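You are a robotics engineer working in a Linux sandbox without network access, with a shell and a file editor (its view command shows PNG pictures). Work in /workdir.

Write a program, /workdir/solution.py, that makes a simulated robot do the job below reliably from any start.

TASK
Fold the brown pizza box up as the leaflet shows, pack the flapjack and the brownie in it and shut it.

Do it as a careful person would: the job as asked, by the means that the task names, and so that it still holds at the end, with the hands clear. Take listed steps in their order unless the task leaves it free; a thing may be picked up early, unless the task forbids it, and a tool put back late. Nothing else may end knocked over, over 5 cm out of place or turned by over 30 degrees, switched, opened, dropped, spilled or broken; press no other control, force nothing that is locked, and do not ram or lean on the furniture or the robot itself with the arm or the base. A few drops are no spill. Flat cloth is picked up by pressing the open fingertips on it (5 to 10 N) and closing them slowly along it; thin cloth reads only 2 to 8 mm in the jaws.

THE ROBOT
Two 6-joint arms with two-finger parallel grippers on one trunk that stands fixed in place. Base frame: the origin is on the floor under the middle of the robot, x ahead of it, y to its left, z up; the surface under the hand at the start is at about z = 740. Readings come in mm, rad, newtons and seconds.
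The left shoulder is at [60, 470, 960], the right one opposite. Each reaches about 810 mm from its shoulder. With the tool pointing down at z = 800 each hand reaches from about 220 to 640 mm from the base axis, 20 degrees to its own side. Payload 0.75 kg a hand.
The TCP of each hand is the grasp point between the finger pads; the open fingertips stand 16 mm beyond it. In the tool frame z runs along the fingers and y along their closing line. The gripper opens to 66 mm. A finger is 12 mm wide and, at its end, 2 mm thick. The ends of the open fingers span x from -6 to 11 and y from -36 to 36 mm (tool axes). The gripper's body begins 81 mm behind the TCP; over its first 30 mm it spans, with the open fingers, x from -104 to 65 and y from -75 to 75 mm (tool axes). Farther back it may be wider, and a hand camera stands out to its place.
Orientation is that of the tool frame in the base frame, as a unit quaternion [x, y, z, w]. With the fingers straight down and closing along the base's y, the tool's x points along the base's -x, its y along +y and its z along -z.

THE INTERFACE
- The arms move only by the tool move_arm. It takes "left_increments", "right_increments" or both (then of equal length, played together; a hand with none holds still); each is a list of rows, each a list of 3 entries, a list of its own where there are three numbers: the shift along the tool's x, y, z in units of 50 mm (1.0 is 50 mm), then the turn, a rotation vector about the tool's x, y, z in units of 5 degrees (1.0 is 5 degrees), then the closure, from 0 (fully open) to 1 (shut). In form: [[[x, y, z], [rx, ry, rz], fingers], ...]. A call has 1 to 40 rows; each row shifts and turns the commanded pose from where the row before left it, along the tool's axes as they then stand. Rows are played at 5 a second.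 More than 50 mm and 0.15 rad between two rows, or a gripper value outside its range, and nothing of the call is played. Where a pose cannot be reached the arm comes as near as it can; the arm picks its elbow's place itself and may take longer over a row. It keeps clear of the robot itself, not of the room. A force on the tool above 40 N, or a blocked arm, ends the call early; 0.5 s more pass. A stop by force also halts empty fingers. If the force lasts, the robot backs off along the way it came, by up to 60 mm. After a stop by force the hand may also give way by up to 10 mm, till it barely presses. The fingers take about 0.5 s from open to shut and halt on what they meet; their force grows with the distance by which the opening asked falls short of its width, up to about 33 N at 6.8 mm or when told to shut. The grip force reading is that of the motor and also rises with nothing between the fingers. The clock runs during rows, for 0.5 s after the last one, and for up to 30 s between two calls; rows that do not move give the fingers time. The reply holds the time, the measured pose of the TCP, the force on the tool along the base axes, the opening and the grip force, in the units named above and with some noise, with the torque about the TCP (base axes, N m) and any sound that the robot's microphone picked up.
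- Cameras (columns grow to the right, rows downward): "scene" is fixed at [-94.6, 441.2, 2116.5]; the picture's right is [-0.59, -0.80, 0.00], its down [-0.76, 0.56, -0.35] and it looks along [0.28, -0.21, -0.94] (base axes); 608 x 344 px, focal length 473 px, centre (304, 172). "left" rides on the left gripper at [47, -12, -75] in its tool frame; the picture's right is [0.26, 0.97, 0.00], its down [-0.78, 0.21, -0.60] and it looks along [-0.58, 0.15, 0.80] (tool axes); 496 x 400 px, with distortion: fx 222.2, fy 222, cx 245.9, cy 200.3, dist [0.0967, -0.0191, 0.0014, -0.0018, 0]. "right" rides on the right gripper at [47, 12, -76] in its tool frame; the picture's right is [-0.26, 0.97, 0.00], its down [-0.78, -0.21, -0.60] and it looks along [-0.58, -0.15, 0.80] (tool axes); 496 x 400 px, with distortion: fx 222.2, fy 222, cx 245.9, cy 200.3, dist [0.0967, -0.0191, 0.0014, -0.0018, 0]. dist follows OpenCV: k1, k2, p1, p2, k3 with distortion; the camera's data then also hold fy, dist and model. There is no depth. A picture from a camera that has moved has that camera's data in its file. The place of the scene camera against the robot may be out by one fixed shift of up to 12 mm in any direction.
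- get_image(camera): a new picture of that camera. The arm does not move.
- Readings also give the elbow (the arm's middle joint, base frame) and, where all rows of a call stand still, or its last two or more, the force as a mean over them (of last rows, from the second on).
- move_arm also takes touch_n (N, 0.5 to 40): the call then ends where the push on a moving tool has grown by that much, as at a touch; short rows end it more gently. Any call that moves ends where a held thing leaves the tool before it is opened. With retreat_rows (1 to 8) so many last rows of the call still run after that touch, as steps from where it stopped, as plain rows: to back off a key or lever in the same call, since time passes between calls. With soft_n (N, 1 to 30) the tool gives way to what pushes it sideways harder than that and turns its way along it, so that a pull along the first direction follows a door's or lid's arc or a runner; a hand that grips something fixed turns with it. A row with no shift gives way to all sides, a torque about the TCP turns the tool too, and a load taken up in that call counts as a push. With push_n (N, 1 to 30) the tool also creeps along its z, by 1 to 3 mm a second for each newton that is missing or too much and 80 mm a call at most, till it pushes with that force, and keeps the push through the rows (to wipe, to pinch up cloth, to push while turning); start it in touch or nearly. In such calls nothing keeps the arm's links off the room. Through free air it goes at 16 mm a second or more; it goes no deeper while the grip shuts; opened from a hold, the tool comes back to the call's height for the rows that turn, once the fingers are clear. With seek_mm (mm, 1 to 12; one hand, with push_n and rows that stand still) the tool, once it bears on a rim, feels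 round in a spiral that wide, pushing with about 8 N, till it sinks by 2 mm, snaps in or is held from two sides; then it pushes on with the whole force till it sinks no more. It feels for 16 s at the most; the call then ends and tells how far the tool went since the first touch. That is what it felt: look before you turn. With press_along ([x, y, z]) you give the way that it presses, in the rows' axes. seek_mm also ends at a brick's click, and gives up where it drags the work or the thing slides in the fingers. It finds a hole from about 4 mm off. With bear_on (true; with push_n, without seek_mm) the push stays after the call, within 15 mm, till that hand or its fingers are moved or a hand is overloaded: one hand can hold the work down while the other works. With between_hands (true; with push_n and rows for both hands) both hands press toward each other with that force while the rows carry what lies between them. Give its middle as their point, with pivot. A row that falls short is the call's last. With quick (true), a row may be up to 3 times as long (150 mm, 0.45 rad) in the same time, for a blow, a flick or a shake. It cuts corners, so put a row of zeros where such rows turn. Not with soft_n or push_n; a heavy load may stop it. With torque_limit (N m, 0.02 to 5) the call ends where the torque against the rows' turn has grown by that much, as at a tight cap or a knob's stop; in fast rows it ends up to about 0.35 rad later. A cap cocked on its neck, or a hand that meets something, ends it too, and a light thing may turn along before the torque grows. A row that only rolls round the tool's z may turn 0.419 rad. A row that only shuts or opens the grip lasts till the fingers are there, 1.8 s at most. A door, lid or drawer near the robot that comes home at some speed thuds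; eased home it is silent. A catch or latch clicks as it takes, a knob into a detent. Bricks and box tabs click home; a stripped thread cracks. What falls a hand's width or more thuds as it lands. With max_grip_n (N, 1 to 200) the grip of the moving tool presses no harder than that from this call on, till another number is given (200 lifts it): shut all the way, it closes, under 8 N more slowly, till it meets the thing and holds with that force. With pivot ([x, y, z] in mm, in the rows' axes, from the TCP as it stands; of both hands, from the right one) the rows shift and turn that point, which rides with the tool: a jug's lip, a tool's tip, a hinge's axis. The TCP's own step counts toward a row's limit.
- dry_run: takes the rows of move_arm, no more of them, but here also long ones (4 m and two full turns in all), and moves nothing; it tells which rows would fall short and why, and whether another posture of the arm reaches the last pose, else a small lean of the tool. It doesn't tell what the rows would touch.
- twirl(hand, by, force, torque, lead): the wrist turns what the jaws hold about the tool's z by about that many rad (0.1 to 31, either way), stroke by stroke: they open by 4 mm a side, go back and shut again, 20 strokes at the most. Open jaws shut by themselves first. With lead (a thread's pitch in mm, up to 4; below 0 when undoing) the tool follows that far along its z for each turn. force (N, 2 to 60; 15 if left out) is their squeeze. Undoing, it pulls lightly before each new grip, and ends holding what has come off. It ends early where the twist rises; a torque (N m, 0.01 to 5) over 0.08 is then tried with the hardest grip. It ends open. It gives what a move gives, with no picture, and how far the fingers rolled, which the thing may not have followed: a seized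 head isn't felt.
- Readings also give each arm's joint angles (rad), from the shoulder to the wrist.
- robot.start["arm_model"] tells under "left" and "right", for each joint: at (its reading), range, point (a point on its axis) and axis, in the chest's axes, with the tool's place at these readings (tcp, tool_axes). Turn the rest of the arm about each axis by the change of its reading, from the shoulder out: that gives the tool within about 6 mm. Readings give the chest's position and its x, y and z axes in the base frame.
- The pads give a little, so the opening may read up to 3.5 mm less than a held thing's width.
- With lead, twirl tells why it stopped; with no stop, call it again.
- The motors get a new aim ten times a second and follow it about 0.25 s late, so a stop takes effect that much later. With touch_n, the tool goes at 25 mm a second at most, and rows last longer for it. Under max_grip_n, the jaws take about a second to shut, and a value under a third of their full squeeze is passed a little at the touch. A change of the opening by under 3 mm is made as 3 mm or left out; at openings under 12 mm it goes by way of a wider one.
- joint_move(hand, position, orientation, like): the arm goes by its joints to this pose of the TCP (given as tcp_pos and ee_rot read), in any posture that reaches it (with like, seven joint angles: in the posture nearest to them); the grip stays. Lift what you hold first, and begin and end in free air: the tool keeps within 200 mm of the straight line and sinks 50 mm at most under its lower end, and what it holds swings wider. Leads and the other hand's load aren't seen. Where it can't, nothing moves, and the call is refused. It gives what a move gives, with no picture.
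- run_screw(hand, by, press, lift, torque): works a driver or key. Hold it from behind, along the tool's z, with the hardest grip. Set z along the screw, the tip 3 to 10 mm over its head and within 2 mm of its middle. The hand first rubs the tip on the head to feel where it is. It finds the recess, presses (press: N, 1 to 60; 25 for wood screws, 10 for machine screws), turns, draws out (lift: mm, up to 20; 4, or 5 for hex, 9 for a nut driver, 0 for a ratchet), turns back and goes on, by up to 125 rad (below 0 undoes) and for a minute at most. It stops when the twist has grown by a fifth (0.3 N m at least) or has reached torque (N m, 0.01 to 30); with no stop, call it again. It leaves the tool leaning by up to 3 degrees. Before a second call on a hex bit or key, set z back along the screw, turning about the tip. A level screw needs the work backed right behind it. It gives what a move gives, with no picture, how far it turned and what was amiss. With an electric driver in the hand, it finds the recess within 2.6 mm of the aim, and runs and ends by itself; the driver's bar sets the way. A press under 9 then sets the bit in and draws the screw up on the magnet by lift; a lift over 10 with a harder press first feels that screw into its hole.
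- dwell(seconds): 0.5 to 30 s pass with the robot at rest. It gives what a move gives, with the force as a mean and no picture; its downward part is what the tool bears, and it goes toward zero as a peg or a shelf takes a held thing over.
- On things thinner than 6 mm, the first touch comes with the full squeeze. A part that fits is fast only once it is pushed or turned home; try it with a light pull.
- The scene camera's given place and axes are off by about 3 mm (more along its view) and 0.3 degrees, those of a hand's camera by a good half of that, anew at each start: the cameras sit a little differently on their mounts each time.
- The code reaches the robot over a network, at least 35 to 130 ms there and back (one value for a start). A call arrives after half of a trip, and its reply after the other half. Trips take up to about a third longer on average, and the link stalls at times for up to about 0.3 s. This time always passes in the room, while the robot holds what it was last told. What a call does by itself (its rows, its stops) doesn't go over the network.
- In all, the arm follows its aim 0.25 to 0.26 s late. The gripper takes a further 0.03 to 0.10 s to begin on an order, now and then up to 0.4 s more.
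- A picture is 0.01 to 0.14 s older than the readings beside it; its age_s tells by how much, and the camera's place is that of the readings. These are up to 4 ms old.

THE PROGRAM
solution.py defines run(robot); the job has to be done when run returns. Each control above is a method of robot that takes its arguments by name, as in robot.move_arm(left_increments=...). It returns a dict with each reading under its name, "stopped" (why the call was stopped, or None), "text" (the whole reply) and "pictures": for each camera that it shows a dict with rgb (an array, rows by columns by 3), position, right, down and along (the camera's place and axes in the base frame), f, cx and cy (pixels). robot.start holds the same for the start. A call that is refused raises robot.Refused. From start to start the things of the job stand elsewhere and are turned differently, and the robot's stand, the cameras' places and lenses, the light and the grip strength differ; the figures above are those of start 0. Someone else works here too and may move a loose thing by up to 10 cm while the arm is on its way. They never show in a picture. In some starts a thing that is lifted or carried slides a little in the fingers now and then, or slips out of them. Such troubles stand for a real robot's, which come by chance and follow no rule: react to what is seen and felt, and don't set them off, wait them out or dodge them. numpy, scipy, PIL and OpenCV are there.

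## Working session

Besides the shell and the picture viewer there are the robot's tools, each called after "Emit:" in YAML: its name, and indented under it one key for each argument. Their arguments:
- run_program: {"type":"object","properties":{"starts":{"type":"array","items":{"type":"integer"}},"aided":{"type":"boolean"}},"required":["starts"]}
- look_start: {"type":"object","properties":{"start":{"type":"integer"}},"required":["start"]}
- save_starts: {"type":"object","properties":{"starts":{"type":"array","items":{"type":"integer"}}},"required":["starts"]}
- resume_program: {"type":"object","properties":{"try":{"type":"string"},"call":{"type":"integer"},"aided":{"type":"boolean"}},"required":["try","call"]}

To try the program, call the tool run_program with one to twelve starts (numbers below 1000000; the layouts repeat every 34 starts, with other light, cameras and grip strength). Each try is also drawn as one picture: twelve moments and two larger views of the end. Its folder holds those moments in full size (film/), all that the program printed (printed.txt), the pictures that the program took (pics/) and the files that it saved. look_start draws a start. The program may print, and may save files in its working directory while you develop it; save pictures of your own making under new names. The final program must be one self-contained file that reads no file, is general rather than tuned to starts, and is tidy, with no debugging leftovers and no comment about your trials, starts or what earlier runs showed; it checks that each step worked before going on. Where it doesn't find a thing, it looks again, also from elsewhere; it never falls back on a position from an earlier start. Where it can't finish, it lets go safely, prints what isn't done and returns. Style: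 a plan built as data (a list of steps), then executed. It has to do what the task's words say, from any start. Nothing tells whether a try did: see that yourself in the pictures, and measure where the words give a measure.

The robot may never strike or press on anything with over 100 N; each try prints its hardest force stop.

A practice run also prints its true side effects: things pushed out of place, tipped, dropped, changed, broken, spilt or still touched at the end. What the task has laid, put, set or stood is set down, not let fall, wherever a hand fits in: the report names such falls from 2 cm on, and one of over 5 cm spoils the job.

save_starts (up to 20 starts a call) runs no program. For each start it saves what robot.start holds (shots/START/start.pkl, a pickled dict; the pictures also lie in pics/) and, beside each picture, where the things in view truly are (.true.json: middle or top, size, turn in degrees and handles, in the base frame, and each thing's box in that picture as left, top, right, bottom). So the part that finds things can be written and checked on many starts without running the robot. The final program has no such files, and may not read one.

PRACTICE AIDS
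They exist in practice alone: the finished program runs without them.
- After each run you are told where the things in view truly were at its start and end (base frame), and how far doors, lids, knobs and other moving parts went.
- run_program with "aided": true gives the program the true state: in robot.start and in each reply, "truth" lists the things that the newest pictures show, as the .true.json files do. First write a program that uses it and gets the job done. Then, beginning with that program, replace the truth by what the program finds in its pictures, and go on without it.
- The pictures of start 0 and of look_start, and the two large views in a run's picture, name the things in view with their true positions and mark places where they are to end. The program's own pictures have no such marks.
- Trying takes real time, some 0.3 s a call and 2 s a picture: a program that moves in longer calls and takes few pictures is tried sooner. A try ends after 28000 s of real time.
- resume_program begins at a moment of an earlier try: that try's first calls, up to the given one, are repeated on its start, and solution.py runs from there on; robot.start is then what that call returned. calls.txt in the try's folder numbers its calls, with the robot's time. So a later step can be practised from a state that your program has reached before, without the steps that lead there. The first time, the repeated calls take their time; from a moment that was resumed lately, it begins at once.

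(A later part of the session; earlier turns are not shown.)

```bash
cd /workdir; ls; wc -l src/*.py dev/tail.py
```

```text
dev
log.txt
pics
py
runs
shots
solution.py
src
start0
   116 src/a_geometry.py
   208 src/b_arm.py
   158 src/c_box.py
   334 src/d_vision.py
   247 src/e_rig.py
   184 src/f_roles.py
   452 src/g_steps.py
   134 src/h_plan.py
   129 src/i_look.py
    63 src/j_move.py
   248 src/k_bars.py
    82 src/l_run.py
   116 dev/tail.py
  2471 total
```

```bash
cd /workdir; cat src/a_*.py src/b_*.py src/c_*.py
```

```text
"""Fold the pizza box as its leaflet shows, pack the two bars in it and shut it.

Lengths are in mm, angles in degrees, forces in N. Poses are 4 x 4 matrices.
"""
import itertools
import re
from contextlib import suppress
from copy import copy
from dataclasses import dataclass, replace

import cv2
import numpy as np
from scipy import ndimage, optimize
from scipy.sparse import coo_matrix
from scipy.sparse.csgraph import dijkstra
from scipy.spatial import cKDTree
from scipy.spatial.distance import cdist
from scipy.spatial.transform import Rotation

TABLE = 740.0                          # height of the table top
PLATE_FRONT, PLATE_TOP, PLATE_END = 175.0, 850.0, 675.0      # the robot's mounting plate, with some room round it


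class Trouble(Exception):
    """A step did not work."""


# ---------------------------------------------------------------- geometry

inv = np.linalg.inv
norm = np.linalg.norm


def sin(degrees):
    return np.sin(np.radians(degrees))


def cos(degrees):
    return np.cos(np.radians(degrees))


def atan(y, x):
    return np.degrees(np.arctan2(y, x))


def acos(x):
    return np.degrees(np.arccos(np.clip(x, -1, 1)))


def wrap(degrees, period=360):
    return (degrees + period / 2) % period - period / 2


def unit(v):
    return v / (norm(v, axis=-1, keepdims=True) + 1e-12)


def shift(x=0.0, y=0.0, z=0.0):
    xyz = np.stack(np.broadcast_arrays(x, y, z), -1)
    m = np.tile(np.eye(4), xyz.shape[:-1] + (1, 1))
    m[..., :3, 3] = xyz
    return m


def turn(axis, degrees):
    i, j = {'x': (1, 2), 'y': (2, 0), 'z': (0, 1)}[axis]
    m = np.tile(np.eye(4), np.shape(degrees) + (1, 1))
    m[..., i, i] = m[..., j, j] = cos(degrees)
    m[..., j, i] = sin(degrees)
    m[..., i, j] = -m[..., j, i]
    return m


def frame(position, axes):
    m = shift(*position)
    m[:3, :3] = axes
    return m


def on_table(x, y, yaw):
    return shift(x, y, TABLE) @ turn('z', yaw)


def place_of(pose):
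    """x, y and yaw of a pose that lies on the table."""
    return np.array([pose[0, 3], pose[1, 3], atan(pose[1, 0], pose[0, 0])])


def from_vector(v):
    """The pose given by a shift and a rotation vector."""
    return frame(v[:3], Rotation.from_rotvec(v[3:], degrees=True).as_matrix())


def to_vector(pose):
    return np.r_[pose[:3, 3], Rotation.from_matrix(pose[:3, :3]).as_rotvec(degrees=True)]


def apply(pose, points):
    return points @ np.swapaxes(pose[..., :3, :3], -1, -2) + pose[..., None, :3, 3]


def between(a, b, mm, degrees):
    """Poses from just after a up to b, no farther apart than given."""
    v = to_vector(inv(a) @ b)
    count = int(np.ceil(max(norm(v[:3]) / mm, norm(v[3:]) / degrees, 1e-3)))
    return [a @ from_vector(v * k / count) for k in range(1, count + 1)]


def grid(*axes):
    return np.stack(np.meshgrid(*axes, indexing='ij'), -1).reshape(-1, len(axes)).astype(float)


def pointing(azimuth, tilt, roll=0.0):
    """Fingers lean toward the azimuth, away from straight down; at roll 0 the jaws close across that way."""
    return turn('z', azimuth) @ turn('y', 180 - tilt) @ turn('z', roll)


# ---------------------------------------------------------------- the arms

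OPEN = 66.0
FULL_GRIP = 200
TIP = shift(5, 0, 16)                  # between the finger ends, from the TCP; all hand poses are of this point
AXES = 'zyyzyz'
LIMITS = np.array([[-120, -95, 15, -168, 27, -168], [120, 70, 168, 168, 119, 168]])  # the wrist stays bent one way
REACH = 601.0                          # shoulder to wrist
STIFFNESS = 1.3                        # N for each mm that the fingers are off their aim, roughly
SAG = np.array([0, -.15, -.17, -.34, -.17, 0])        # degrees per N m of the arm's own weight
GIVE = np.array([.63, .26, .27, .57, .54, 2.9])       # degrees per N m of load
MOST_GIVE = 5.2                                       # with more, the arm counts as blocked
PLAY = np.array([.24, .04, .14, .19, .17, .34])       # degrees by which friction holds a joint back ...
PLAY_PER_WEIGHT = np.array([0, .09, .13, 0, 0, 0])    # ... and more per N m that it bears

# The hand as balls (x, y, z, radius). The fingers' y counts from their pads.
FINGER_BALLS = np.array([[0, 1, -6, 6], [-2, 3, -22, 10], [-5, 6, -45, 16], [-8, 10, -72, 22]], float)
FINGER_CORNERS = np.array([[6, -1, 1], [6, 4, 1], [-6, -1, 1], [19, 28, -55], [14, 45, -90], [-35, -1, -90],
                           [-35, 45, -90]], float)
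BODY_BALLS = np.array([[x, y, -115, 27] for x in (-21, 3) for y in (-55, -19, 19, 55)]
                      + [[42, y, -107, 24] for y in (-10, 10)]
                      + [[-62, 0, -142, 36], [-98, 0, -142, 36]]
                      + [[-8, 0, z, 38] for z in (-160, -195, -228)], float)
FOREARM_BALLS = np.array([[0, 0, z, 36] for z in range(0, 290, 40)], float)
UPPER_ARM_BALLS = 5


def hand_balls(gap):
    finger = FINGER_BALLS + [0, gap / 2, 0, 0]
    return np.vstack([finger, finger * [1, -1, 1, 1], BODY_BALLS])


UPPER_HAND = hand_balls(0)[:, 2] < -30
ARM = slice(len(UPPER_HAND), None)     # the balls of forearm and upper arm


def placed(pose, balls):
    centres = apply(pose, balls[..., :3])
    return np.concatenate([centres, np.broadcast_to(balls[..., 3:], centres.shape[:-1] + (1,))], -1)


def thinned(balls, cell):
    return balls[np.unique(np.round(balls[:, :3] / cell), axis=0, return_index=True)[1]]


def apart(a, b):
    """The gap between each of the balls a and the nearest of the balls b."""
    flat = a.reshape(-1, 4)
    gaps = [(cdist(some[:, :3], b[:, :3]) - b[:, 3]).min(1) for some in np.array_split(flat, len(flat) // 2000 + 1)]
    return (np.concatenate(gaps) - flat[:, 3]).reshape(a.shape[:-1])


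@dataclass
class Way:
    """A waypoint of one hand."""
    pose: np.ndarray
    gap: float = OPEN
    load: tuple = (0, 0, 0)            # the force that the fingers are to exert there
    pace: float = 20                   # mm a row
    rest: int = 0                      # rows to stand still there

    def within(self, pose):
        return replace(self, pose=pose @ self.pose, load=pose[:3, :3] @ self.load)


class Arm:
    """Kinematics and compliance of one arm. Joint angles are true ones, and alike for both sides."""

    def __init__(self, name, start):
        self.name = name
        self.side = 1 if name == 'left' else -1
        model = start['arm_model'][name]
        point = np.array(model['point'])
        self.shoulder = point[1] + np.round(start['chest position'])
        upper = point[3] - point[1]
        self.upper, self.fore = norm(upper), norm(point[5] - point[3])
        self.bend = atan(norm(upper[:2]), upper[2]) - np.degrees(model['at'][1])
        self.hand = shift(z=norm(model['tcp'] - point[5])) @ TIP
        self.offset = np.zeros(6)      # true minus read joint angles
        self.seat = np.eye(4)          # takes the arm from where it should be mounted to where it is
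        self.lean = np.zeros(6)        # the way that each joint last turned
        self.load = np.zeros(3)
        self.read(start)
        self.gap = OPEN if self.width > OPEN - 3 else self.width
        self.mount = inv(self.read_tip) @ camera_pose(start['pictures'][name])   # as the robot takes it to be
        self.camera = self.mount       # as it is found to be
        self.sync()

    def frames(self, q):
        """The frames of the six joints and of the fingertips."""
        links = [shift(), shift(self.upper * sin(self.bend), 0, self.upper * cos(self.bend)),
                 shift(z=self.fore), shift(), shift(), self.hand]
        frames = [self.seat @ shift(*self.shoulder)]
        for j, link in enumerate(links):
            joint = frames.pop() @ turn(AXES[j], q[..., j])
            frames += [joint, joint @ link]
        return frames

    def forward(self, q):
        return self.frames(q)[-1]

    def solve(self, tip):
        """Joint angles for these poses, and how far inside the arm's range they lie (about in mm)."""
        wrist = inv(self.seat) @ tip @ inv(self.hand)
        w = wrist[..., :3, 3] - self.shoulder
        out, far = norm(w[..., :2], axis=-1), norm(w, axis=-1)
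        azimuth, rise = atan(w[..., 1], w[..., 0]), atan(w[..., 2], out)
        excess = self.upper ** 2 - self.fore ** 2
        lift = 90 - self.bend - rise - acos((far ** 2 + excess) / (2 * self.upper * far))
        pitch = 90 - rise + acos((far ** 2 - excess) / (2 * self.fore * far))
        m = turn('y', -pitch) @ turn('z', -azimuth) @ wrist
        q = np.stack([azimuth, lift, pitch - lift, atan(m[..., 1, 2], m[..., 0, 2]),
                      acos(m[..., 2, 2]), atan(m[..., 2, 1], -m[..., 2, 0])], -1)
        return q, np.minimum(self.slack(q), np.minimum(REACH - far, out - 170))

    @staticmethod
    def slack(q):
        housing = np.maximum(88 - q[..., 4], 125 - np.abs(q[..., 5]))   # it meets the forearm
        return 2 * np.minimum(np.minimum(q - LIMITS[0], LIMITS[1] - q).min(-1), housing)

    def balls(self, q, gap):
        """The hand, then forearm and upper arm, as balls."""
        frames = self.frames(q)
        upper = np.array([[0, 0, z, 45] for z in np.linspace(0, self.upper, UPPER_ARM_BALLS)])
        return np.concatenate([placed(frames[-1], hand_balls(gap)), placed(frames[2], FOREARM_BALLS),
                               placed(frames[1], upper)], -2)

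    def read(self, reply):
        axes = Rotation.from_quat(reply[self.name + '_ee_rot']).as_matrix()
        self.read_tip = frame(reply[self.name + '_tcp_pos'], axes) @ TIP
        self.q = self.solve(self.seat @ self.read_tip)[0] + self.offset
        self.tip = self.forward(self.q)
        self.width, self.force = reply[self.name + '_grip_width'], np.array(reply[self.name + '_wrist_force'])

    @property
    def holds_bar(self):
        return self.gap == 0 and 40 < self.width < 57

    def sync(self):
        """Take the place that the unloaded arm has got to as the one that it was sent to."""
        self.goal, self.load = self.q, np.zeros(3)
        self.sent = self.command(self.goal)

    def command(self, q):
        """The TCP pose to ask for, so that the soft joints come to rest at q under the present load."""
        frames = self.frames(q)
        at = np.array([f[:3, 3] for f in frames])
        axes = np.array([f[:3, 'xyz'.index(a)] for f, a in zip(frames, AXES)])

        def torque(point, force, joints):
            return (np.cross(point - at[:6], force) * axes).sum(1) * (np.arange(6) < joints) / 1000

        weight = (torque((at[1] + at[2]) / 2, [0, 0, -7.8], 2) + torque((at[2] + at[3]) / 2, [0, 0, -7.8], 4)
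                  + torque(apply(frames[6], np.array([[-5, 0, -136]]))[0], [0, 0, -8.8], 6))
        give = GIVE * torque(at[6], self.load, 6)
        give /= max(1, abs(give).max() / MOST_GIVE)
        ahead = SAG * weight + give + self.lean * (PLAY + PLAY_PER_WEIGHT * abs(weight))
        return inv(self.seat) @ self.forward(q - self.offset + ahead) @ inv(TIP)

    def aim(self, q):
        """The TCP pose and the opening to ask for, with q as the next goal."""
        self.lean = np.clip(self.lean + (q - self.goal) / .11, -1, 1)
        self.goal = q
        return self.command(q), self.gap

    def aims(self, ways):
        """The aims that lead through the waypoints on straight lines."""
        aims = []
        for way in ways:
            poses = between(self.forward(self.goal), way.pose, way.pace, 6)
            loads = np.linspace(self.load, way.load, len(poses) + 1)[1:]
            self.gap = way.gap
            for pose, self.load in zip(poses, loads):
                q, slack = self.solve(pose)
                if slack < -10 or abs(q - self.goal).max() > 40:
                    raise Trouble(f'the {self.name} hand cannot reach')
                aims.append(self.aim(q))
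            aims += aims[-1:] * way.rest
        return aims

    def brace(self, load, count):
        """So many aims by which the hand stays where it is and comes to exert that force."""
        aims = []
        for self.load in np.linspace(self.load, load, count + 1)[1:]:
            aims.append(self.aim(self.goal))
        return aims

    def rows(self, pose, gap, count):
        """So many rows for move_arm that lead from the last aim to this one."""
        whole, rows = to_vector(inv(self.sent) @ pose), []
        for k in range(count):
            step = to_vector(inv(from_vector(whole * k / count)) @ from_vector(whole * (k + 1) / count))
            rows.append([(step[:3] / 50).tolist(), (step[3:] / 5).tolist(), float(1 - gap / OPEN)])
        self.sent = pose
        return rows

    def swing(self, a, b):
        """Joint angles on the straight way in joint space from just after a up to b."""
        tips = self.forward(np.linspace(a, b, 9))[:, :3, 3]
        count = max(norm(np.diff(tips, axis=0), axis=1).max() * 8 / 44, norm(b - a) / 8.5, 1)
        return np.linspace(a, b, int(np.ceil(count)) + 1)[1:]


def camera_pose(picture):
    return frame(picture['position'], Rotation.from_matrix(
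        np.array([picture['right'], picture['down'], picture['along']]).T).as_matrix())


# ---------------------------------------------------------------- the things
# Box frame: origin under the middle of the base, x to the right side wall, y toward the lid.

CARD = 3.0
PARKING = 6.0                          # what it costs to lay a bar aside, where a move of the box costs about 3


@dataclass
class Panel:
    outline: np.ndarray                # on the flat blank
    parent: str = ''
    hinge: tuple = (0, 0, 0)           # a point of the crease, and the way from the panel across it

    @property
    def crease(self):
        """A frame on the table under the crease, its x pointing away from the panel."""
        return shift(*self.hinge[:2]) @ turn('z', self.hinge[2])


def both_sides(half):
    return np.array(half + [(-x, y) for x, y in reversed(half)], float)


def blank_panels():
    panels = {
        'base': Panel(both_sides([(86.5, -91.5), (86.5, 91.5)])),
        'front wall': Panel(both_sides([(88, -148.5), (88, -91.5)]), 'base', (0, -91.5, 90)),
        'wall top': Panel(both_sides([(84.2, -155.4), (84.2, -148.5)]), 'front wall', (0, -148.5, 90)),
        'inner wall': Panel(both_sides([(34, -211.5), (35, -214.5), (63, -214.5), (64, -211.5), (81.4, -211.5),
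                                        (84.2, -155.4)]), 'wall top', (0, -155.4, 90)),
        'back wall': Panel(both_sides([(88, 91.5), (88, 148.5)]), 'base', (0, 91.5, -90)),
        'lid': Panel(both_sides([(83.5, 148.5), (83.5, 322)]), 'back wall', (0, 148.5, -90)),
        'flap': Panel(both_sides([(78.3, 322), (66.4, 372)]), 'lid', (0, 322, -90)),
    }
    wall = np.array([(86.5, -88.3), (144.2, -88.3), (144.2, 88.3), (86.5, 88.3)])
    ear = np.array([(89, 88.3), (142.4, 88.3), (142.4, 126.5), (132.5, 148.2), (89, 148.2)])
    wing = np.array([(82, 154), (92, 156.7), (104, 164.3), (115.5, 178.5), (124, 192.5), (132, 209.5), (132, 296.5),
                     (82, 316.3)])
    for side, u in (('right', 1), ('left', -1)):
        panels[f'{side} wall'] = Panel(wall * [u, 1], 'base', (86.5 * u, 0, 90 + 90 * u))
        panels[f'{side} wing'] = Panel(wing * [u, 1], 'lid', (82 * u, 250, 90 + 90 * u))
        for end, v in (('back', 1), ('front', -1)):
            panels[f'{side} {end} ear'] = Panel(ear * [u, v], f'{side} wall', (86.5 * u, 88.3 * v, -90 * v))
    return panels


def rim(outline, spacing, inset=0.0):
    """Points along an outline, and the way outward at each."""
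    ahead = np.roll(outline, -1, 0)
    sense = np.sign((outline[:, 0] * ahead[:, 1] - outline[:, 1] * ahead[:, 0]).sum())
    points, normals = [], []
    for a, b in zip(outline, ahead):
        length, along = norm(b - a), unit(b - a)
        if length > 3 * inset:
            for s in np.linspace(inset, length - inset, int((length - 2 * inset) / spacing + 1.5)):
                points.append(a + along * s)
                normals.append(sense * np.array([along[1], -along[0]]))
    return np.array(points), np.array(normals)


def with_column(points, value):
    return np.c_[points, np.broadcast_to(value, len(points))]


class Shape:
    """Flat panels joined by creases. Its state is x, y, yaw and one angle for each panel."""

    def __init__(self, panels, thickness):
        self.panels, self.thickness, self.names = panels, thickness, list(panels)
        self.pivots = [p.crease @ shift(z=thickness / 2) for p in panels.values()]
        rims = [rim(p.outline, 5, 3) for p in panels.values()]
        self.rim, self.normal = np.vstack([r[0] for r in rims]), np.vstack([r[1] for r in rims])
        self.owner = np.concatenate([np.full(len(r[0]), k) for k, r in enumerate(rims)])
        self.border = [rim(p.outline, 20)[0] for p in panels.values()]

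    def parts(self, state):
        """For each panel, the pose that takes it from the flat blank to its place."""
        poses = {'': on_table(state[..., 0], state[..., 1], state[..., 2])}
        for k, ((name, panel), pivot) in enumerate(zip(self.panels.items(), self.pivots)):
            poses[name] = poses[panel.parent] @ pivot @ turn('y', state[..., 3 + k]) @ inv(pivot)
        return np.stack([poses[name] for name in self.names], -3)

    def state(self, angles, place=(0, 0, 0)):
        return np.r_[place, [angles.get(name, 0.0) for name in self.names]]

    def outlines(self, state):
        """For each panel, points round its underside where it is now."""
        return [apply(part, with_column(border, 0)) for part, border in zip(self.parts(state), self.border)]

    def balls(self, state, without=()):
        points = []
        for name, pose, border in zip(self.names, self.parts(state), self.border):
            middle = border.mean(0)
            for scale in (1, .65, .3) if np.ptp(border, axis=0).min() > 100 else (1,):
                if name not in without:
                    points.append(apply(pose, with_column(middle + scale * (border - middle), self.thickness / 2)))
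        return with_column(np.vstack(points), self.thickness / 2)


BOX = Shape(blank_panels(), CARD)
BAR = Shape({'bar': Panel(both_sides([(26, -62.5), (26, 62.5)]))}, 16.0)
BAR_BALLS = BAR.balls(BAR.state({})) - [0, 0, TABLE, 0]
# Weights for the logarithms of red, green and blue, over the table's, and a constant: 1 on that bar, 0 on card.
TINTS = {'flapjack': (-7.5, 14.4, -6.9, -.7), 'brownie': (5.7, -9.1, 3.4, 0)}


class Thing:
    """What is believed about one thing: its state and the covariance of that."""

    def __init__(self, shape, place):
        self.shape, self.state = shape, shape.state({}, place)
        self.cov = np.eye(len(self.state)) * 1e-6

    @property
    def pose(self):
        return on_table(*self.state[:3])

    @property
    def angles(self):
        return dict(zip(self.shape.names, self.state[3:]))

    def expect(self, index, value, spread):
        self.state[index] = value
        self.cov[index], self.cov[:, index] = 0, 0
        self.cov[index, index] = np.square(spread)

    def expect_place(self, place, mm, degrees):
        self.expect([0, 1, 2], place, [mm, mm, degrees])

    def expect_angles(self, angles, spread):
        for name, angle in angles.items():
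            self.expect(3 + self.shape.names.index(name), angle, spread)

    def roughly(self, mm, degrees, fold_degrees=0):
        """The same belief, but less sure of the place and of the creases that are folded."""
        belief = Thing(self.shape, self.state[:3])
        belief.expect_place(self.state[:3], mm, degrees)
        belief.expect_angles({name: angle for name, angle in self.angles.items() if abs(angle) > 3}, fold_degrees)
        return belief

    def balls(self):
        return self.shape.balls(self.state)



class Bar(Thing):
    def __init__(self, name):
        super().__init__(BAR, (400, 0, 0))
        self.name = name
        self.lost = True               # it may lie elsewhere
        self.height = 0.0              # of what it lies on
        self.parking = PARKING
        self.handed_on = False         # it has been laid down for the other arm to take

    @property
    def pose(self):
        return shift(z=self.height) @ super().pose
```

```bash
cd /workdir; cat src/d_*.py
```

```text
# ---------------------------------------------------------------- seeing

LEAFLET_WIDTH, LEAFLET_HEIGHT, LEAFLET_LEAN = 420.0, 265.0, 27.0
TABLE_FRONT, TABLE_BACK, TABLE_END = -450.0, 250.0, 650.0     # the table's edges, from the leaflet's lower edge
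CELL = 4.0
MAP_X, MAP_Y = np.arange(-100, 1000, CELL), np.arange(-700, 900, CELL)
MAP = grid(MAP_X, MAP_Y).reshape(len(MAP_X), len(MAP_Y), 2)


class View:
    """A picture and the camera that took it."""

    def __init__(self, picture, arm=None):
        self.lens, self.arm = picture, arm
        self.read_q = arm.solve(arm.seat @ camera_pose(picture) @ inv(arm.mount))[0] if arm else None
        self.rgb = picture['rgb'].astype(np.float32)
        total = self.rgb.sum(2)
        self.brown = cv2.GaussianBlur((self.rgb[..., 0] - self.rgb[..., 2]) / (total + 30), (0, 0), .8)
        self.light = cv2.GaussianBlur(total / 3, (0, 0), .8)
        self.dark = .45 * np.percentile(self.light, 70)
        for side in (1, -1) if arm else ():
            self.hide((FINGER_CORNERS + [0, arm.width / 2, 0]) * [1, side, 1], arm.mount)

    def hide(self, corners, pose):
        """Black out what lies behind a body with these corners."""
        for image in (self.light, self.brown):
            cv2.fillConvexPoly(image, cv2.convexHull(self.project(corners, pose).astype(np.int32)), 0)

    def of_bar(self, bar, box):
        """A copy in which this bar is browner than card, and the raised panels of the box are blacked out."""
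        view, lit = copy(self), self.light > self.dark
        grey = np.percentile(self.brown[lit], 15)
        logs = np.log(cv2.GaussianBlur(self.rgb, (0, 0), 1) + 4)
        *weights, constant = TINTS[bar.name]
        tint = (logs - np.median(logs[lit & (self.brown <= grey + .01)], 0)) @ weights + constant
        view.alike = ndimage.grey_closing(np.minimum(vote(tint, .5, .3), vote(self.brown, grey + .06, .03)), 3)
        view.brown = self.brown + .04 * cv2.GaussianBlur(view.alike, (0, 0), .6)
        view.light = np.where(self.brown > grey + .08, np.maximum(self.light, self.dark + 1), self.light)
        for outline in BOX.outlines(box.state):
            if outline[:, 2].max() > TABLE + 20:
                view.hide(outline, self.pose)
        return view

    def hide_balls(self, balls):
        around = unit(grid(*[(-1, 0, 1)] * 3))
        for ball in placed(inv(self.pose), balls):
            if ball[2] > 1.5 * ball[3]:
                self.hide(ball[:3] + ball[3] * around, np.eye(4))

    @property
    def pose(self):
        if self.arm is None:
            return camera_pose(self.lens)
        return self.arm.forward(self.read_q + self.arm.offset) @ self.arm.camera

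    def project(self, points, pose):
        d = apply(inv(pose), points)
        depth = np.maximum(d[..., 2], 1)
        x, y = d[..., 0] / depth, d[..., 1] / depth
        k1, k2, p1, p2, _ = self.lens.get('dist', [0] * 5)
        r2 = np.minimum(x * x + y * y, 3)
        radial, near = 1 + k1 * r2 + k2 * r2 * r2, r2 < 3
        x, y = (x * radial + near * (2 * p1 * x * y + p2 * (r2 + 2 * x * x)),
                y * radial + near * (2 * p2 * x * y + p1 * (r2 + 2 * y * y)))
        f, fy = self.lens['f'], self.lens.get('fy', self.lens['f'])
        return np.stack([x * f + self.lens['cx'], y * fy + self.lens['cy']], -1).clip(-3e4, 3e4)

    def in_the_open(self, points):
        """Which points the robot's plate does not hide."""
        eye = self.pose[:3, 3]
        crossing = points[..., 0] + (eye[0] - points[..., 0]) * (PLATE_TOP - 15 - TABLE) / max(eye[2] - TABLE, 120)
        return crossing > PLATE_FRONT - 10

    def silhouette(self, shape, state, pose):
        mask = np.zeros(self.light.shape, np.uint8)
        for part, border in zip(shape.parts(state), shape.border):
            for z in np.linspace(0, shape.thickness, 2 + int(shape.thickness / 4)):
                corners = self.project(apply(part, with_column(border, z)), pose)
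                cv2.fillPoly(mask, [np.round(corners * 16).astype(np.int32)], 1, shift=4)
        return mask

    def agreement(self, shape, states, pose):
        """For each state of a thing, the brown pixels that it covers less the grey ones."""
        masks, lit = np.array([self.silhouette(shape, state, pose) for state in states]), self.light > self.dark
        level = (np.median(self.brown[lit & masks.all(0)]) + np.percentile(self.brown[lit], 15)) / 2
        return (masks * lit * vote(self.brown, level, .03)).sum((1, 2))

    def from_above(self, image, height=0.0):
        """The image laid out on the map of the table; not a number where it shows nothing."""
        points = with_column(MAP.reshape(-1, 2), TABLE + height)
        pixels = self.project(points, self.pose)
        pixels[~self.in_the_open(points)] = -9
        pixels = pixels.reshape(MAP.shape).astype(np.float32)
        return cv2.remap(image, pixels, None, cv2.INTER_LINEAR, borderValue=[np.nan] * 3)


def sample(image, pixels, outside=np.nan):
    return ndimage.map_coordinates(image, [pixels[..., 1], pixels[..., 0]], output=float, order=1, cval=outside)


def match_outline(view, shape, state, pose, reach):
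    """Look for the step from brown to grey across the shape's silhouette, up to so many pixels off.

    Gives the points of the rim that ought to show, their panels, the way outward in the picture,
    and the pixels where the step was found (not a number where none was).
    """
    parts = shape.parts(state)[shape.owner]

    def world(points, z):
        return apply(parts, with_column(points, z)[:, None])[:, 0]

    def pixels(points, z):
        return view.project(world(points, z), pose)

    middle = pixels(shape.rim, shape.thickness / 2)
    along = pixels(shape.rim + shape.normal[:, ::-1] * [-1, 1], shape.thickness / 2) - middle
    outward = unit(along[:, ::-1] * [-1, 1])
    facing = ((pixels(shape.rim + shape.normal, shape.thickness / 2) - middle) * outward).sum(1)
    outward *= np.sign(facing)[:, None]
    height = shape.thickness * (((pixels(shape.rim, shape.thickness) - middle) * outward).sum(1) > 0)
    at = pixels(shape.rim, height)
    covered = view.silhouette(shape, state, pose)
    shows = (abs(facing) > .12 * norm(along, axis=1)) & view.in_the_open(world(shape.rim, 0))
    for step in (2, 4):
        shows &= sample(covered, at + step * outward, 1) < .3
    shows &= (sample(view.light, at + 3 * outward, 0) > view.dark) & (sample(view.light, at - 3 * outward, 0) > 0)
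    at, outward = at[shows], outward[shows]

    steps = np.arange(-reach - 3, reach + 3.1, .5)
    line = at[:, None] + outward[:, None] * steps[:, None]
    brown, light = sample(view.brown, line), sample(view.light, line)
    clear = (brown[:, :-12] - brown[:, 12:] > .06) & (light[:, 12:] > view.dark)
    slope = np.where(clear, brown[:, 4:-8] - brown[:, 8:-4], 0)
    best, each = slope.argmax(1).clip(1, slope.shape[1] - 2), np.arange(len(at))
    before, peak, after = (slope[each, best + k] for k in (-1, 0, 1))
    found = (peak > .025) & (peak >= np.maximum(before, after))
    off = steps[6:-6][best] + .25 * (before - after) / np.minimum(before - 2 * peak + after, -1e-9)
    target = at + outward * np.where(found, off, np.nan)[:, None]
    return with_column(shape.rim, height)[shows], shape.owner[shows], outward, target


@dataclass
class Fit:
    state: np.ndarray
    cov: np.ndarray
    camera: np.ndarray
    camera_cov: np.ndarray
    due: int                           # points of the rim that ought to lie on an edge in the picture
    hits: int                          # those that do

    @property
    def share(self):
        return self.hits / max(self.due, 1)


def fit_outline(view, shape, state, cov, camera_spread, reaches):
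    """The state of a thing and the pose of the camera that best explain its silhouette in a picture."""
    size, pose = len(state), view.pose
    start = np.r_[state, np.zeros(6)]
    prior = np.diag(np.r_[np.zeros(size), np.asarray(camera_spread, float) ** -2])
    prior[:size, :size] = inv(cov)
    x, information, misses = start.copy(), prior, np.zeros(0)
    for reach in reaches:
        points, owner, outward, target = match_outline(view, shape, x[:size], pose @ from_vector(x[size:]), reach)
        found = np.isfinite(target[:, 0])
        misses = np.full(len(found), np.inf)
        if found.sum() < 8:
            break
        noise = max(.8, reach / 3)
        for _ in range(3):
            trials = x + .01 * np.vstack([np.zeros(len(x)), np.eye(len(x))])
            world = apply(shape.parts(trials[:, :size])[:, owner[found]], points[found, None])[..., 0, :]
            cameras = pose @ np.array([from_vector(v) for v in trials[:, size:]])
            errors = ((view.project(world, cameras) - target[found]) * outward[found]).sum(-1)
            slopes = (errors[1:] - errors[0]) / .01
            weights = 1 / (1 + (errors[0] / max(.6, reach / 5)) ** 2) / noise ** 2
            information = prior + (slopes * weights) @ slopes.T
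            x -= np.linalg.solve(information, slopes @ (weights * errors[0]) + prior @ (x - start))
        misses[found] = abs(errors[0])
    cov = inv(information)
    return Fit(x[:size], cov[:size, :size], pose @ from_vector(x[size:]), cov[size:, size:], len(misses),
               int((misses < 1.3).sum()))


def table_map(views):
    """Colours on the map, as multiples of the table's own; not a number where no picture shows anything."""
    layers = [np.full(MAP.shape[:2] + (3,), np.nan)]
    for view in views:
        brown, light, rgb = map(view.from_above, (view.brown, view.light, view.rgb))
        lit = (light > view.dark) & (norm(MAP - [400, 100], axis=-1) < 450)
        if lit.sum() > 300:
            grey = np.percentile(brown[lit], 20)
            shown = (light > view.dark) | (brown > grey + .1)
            layers.append(np.where(shown[..., None], rgb / np.median(rgb[lit & (brown <= grey + .01)], 0), np.nan))
    layers = np.sort(layers, 0)
    count = np.isfinite(layers).sum(0, keepdims=True)
    return sum(np.take_along_axis(layers, k, 0)[0] for k in (count // 2, (count - 1) // 2)) / 2


def brownness(colours):
    return (colours[..., 0] - colours[..., 2]) / colours.sum(-1)


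def vote(values, level, width):
    """From -1 well below the level to 1 well above it, and 0 where nothing is known."""
    return np.nan_to_num(np.clip((values - level) / width, -1, 1)).astype(np.float32)


def best_places(evidence, stencil, yaws, count, spacing):
    """The places (score, x, y, yaw) where a stencil, given for each yaw, agrees best with a map."""
    scores = np.array([cv2.filter2D(evidence, -1, stencil(yaw), borderType=cv2.BORDER_CONSTANT) for yaw in yaws])
    places = []
    for _ in range(count):
        k, i, j = np.unravel_index(scores.argmax(), scores.shape)
        places.append((scores[k, i, j], MAP_X[i], MAP_Y[j], yaws[k]))
        alike = abs(wrap(yaws - yaws[k])) < spacing[1]
        scores[alike[:, None, None] & (norm(MAP - MAP[i, j], axis=-1) < spacing[0])] = -np.inf
    return places


def footprint_stencil(shape, angles, fringe):
    """Weights that add up to 1 over the shape as seen from above, and to -1 over a fringe round it."""
    def stencil(yaw):
        borders = [outline[:, 1::-1] / CELL for outline in shape.outlines(shape.state(angles, (0, 0, yaw)))]
        half = int(max(abs(b).max() for b in borders) + fringe / CELL + 2)
        inside = np.zeros((2 * half + 1,) * 2, np.uint8)
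        for border in borders:
            cv2.fillPoly(inside, [np.round((border + half) * 16).astype(np.int32)], 1, shift=4)
        around = (ndimage.distance_transform_edt(1 - inside) <= fringe / CELL) & (inside == 0)
        return (inside / inside.sum() - around / around.sum()).astype(np.float32)
    return stencil


WIDE = (30, 30, 20, 12, 8, 5, 3, 3)
NARROW = (10, 10, 6, 4, 3, 3)
SCENE = [7, 7, 7, .3, .3, .3]          # how far a camera's pose may be out: the scene's,
LOOSE = [12, 12, 12, 4, 4, 4]          # a hand's before its arm is calibrated,
TIGHT = [1, 1, 1, .2, .2, .2]          # and after


def find_box(views, angles, yaws, hand_spread):
    """The box, folded by these angles, or None. The first view is the scene's."""
    evidence = vote(brownness(table_map(views)), .09, .03)
    best, most = None, 60
    for _, *place in best_places(evidence, footprint_stencil(BOX, angles, 40), yaws, 4, (60, 40)):
        box, score = Thing(BOX, place), 0
        box.expect_place(place, 25, 6)
        box.expect_angles({name: angle for name, angle in angles.items() if angle}, 3)
        for view in views:
            fit = fit_outline(view, BOX, box.state, box.cov, *((hand_spread, WIDE) if view.arm else (SCENE, NARROW)))
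            score += fit.hits * fit.share ** 2
            if fit.hits > 25 and fit.share > .45:
                box.state, box.cov = fit.state, fit.cov
        if score > most:
            best, most = box, score
    return best


def find_leaflet(colours):
    """A frame at the middle of the leaflet's lower edge, or None."""
    def stencil(yaw):
        cells = grid(*[np.arange(-70, 71) * CELL] * 2)
        deep, along = (cells @ turn('z', yaw)[:2, :2]).T
        within = abs(along) < LEAFLET_WIDTH / 2
        paper = within & (deep > 0) & (deep < 14)
        front = within & (deep < 0) & (deep > -24)
        ends = ~within & (abs(along) < LEAFLET_WIDTH / 2 + 50) & (abs(deep) < 14)
        return (paper / paper.sum() - (front / front.sum() + ends / ends.sum()) / 2).reshape(141, 141).astype(np.float32)

    score, *place = best_places(vote(colours[..., 2], 1.25, .2), stencil, np.arange(-90, 91, 1.5), 1, (0, 0))[0]
    return on_table(*place) if score > 1 else None


def likeliest_place(views, room, bar):
    """Where on the table the views show most of a bar, and how well: 2 at best."""
    cells = with_column(MAP.reshape(-1, 2), TABLE)
    deep, along, _ = apply(inv(room.leaflet), cells).T
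    beyond = (deep > -5) & (abs(along) < LEAFLET_WIDTH / 2 + deep / 3) | (room.support(cells) < -25)
    layers = []
    for view in views:
        view = view.of_bar(bar, room.box)
        layers.append(view.from_above(np.where(view.light > view.dark, view.alike, np.nan), BAR.thickness - 2))
    evidence = np.nansum(layers, 0) / np.isfinite(layers).sum(0).clip(1)
    evidence[beyond.reshape(evidence.shape)] = -1
    stencil = footprint_stencil(BAR, {}, 16)
    score, *place = best_places(evidence.astype(np.float32), stencil, np.arange(-90, 90, 6.), 1, (0, 0))[0]
    return place, score


def find_bar(views, room, bar):
    """Look for a bar in the views. Tells whether a hand's camera shows it."""
    place, score = likeliest_place(views, room, bar)
    found = Thing(BAR, place).roughly(8, 6)
    for view in views if score > .9 else ():
        fit = fit_outline(view.of_bar(bar, room.box), BAR, found.state, found.cov, TIGHT, NARROW)
        if view.arm and fit.hits >= 20 and fit.share > .55:
            found.state, found.cov, bar.lost = fit.state, fit.cov, False
            room.put(bar, fit.state[:3])
    return not bar.lost


def calibrate(arms, views, blank):
    """Find the joint offsets and camera mounts that make all hand views agree on one flat blank. Tells whether they do."""
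    joints, camera, seat = [1, .4, .55, 3, 1.8, 3], [1.3, 1.3, 3, .15, .15, .15], [4.5, 4.5, 1.5, .25, .25]
    spread = np.r_[np.tile(joints + camera + seat, 2), 30, 30, 6]
    place = blank.state[:3].copy()
    x = np.zeros(len(spread))

    def adopt(x):
        for arm, part in zip(arms, x[:-3].reshape(2, -1)):
            arm.offset, arm.camera = part[:6].copy(), arm.mount @ from_vector(part[6:12])
            arm.seat = shift(*arm.shoulder) @ from_vector(np.r_[part[12:], 0]) @ shift(*-arm.shoulder)
        blank.expect_place(place + x[-3:], .01, .001)

    def misfits(x):
        adopt(x)
        return np.concatenate([x / spread] + [weight @ to_vector(inv(blank.pose @ seen) @ view.pose)
                                              for view, seen, weight in sights])

    for reaches in (WIDE, WIDE[2:], NARROW):
        adopt(x)
        sights = []
        for view in views:
            fit = fit_outline(view, BOX, blank.state, blank.cov, [20, 20, 20, 5, 5, 5], reaches)
            if fit.hits > 40 and fit.share > .55:
                cov = fit.camera_cov + np.diag([.4] * 3 + [.1] * 3) ** 2
                sights.append((view, inv(blank.pose) @ fit.camera, np.linalg.cholesky(inv(cov)).T))
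        result = optimize.least_squares(misfits, x, loss='soft_l1', f_scale=2, x_scale=spread)
        x = result.x
    adopt(x)
    agree = [view.arm for view in views if fit_outline(view, BOX, blank.state, blank.cov, TIGHT, (3, 3)).share > .6]
    return len(agree) >= .75 * len(views) and all(agree.count(arm) >= 4 for arm in arms)
```

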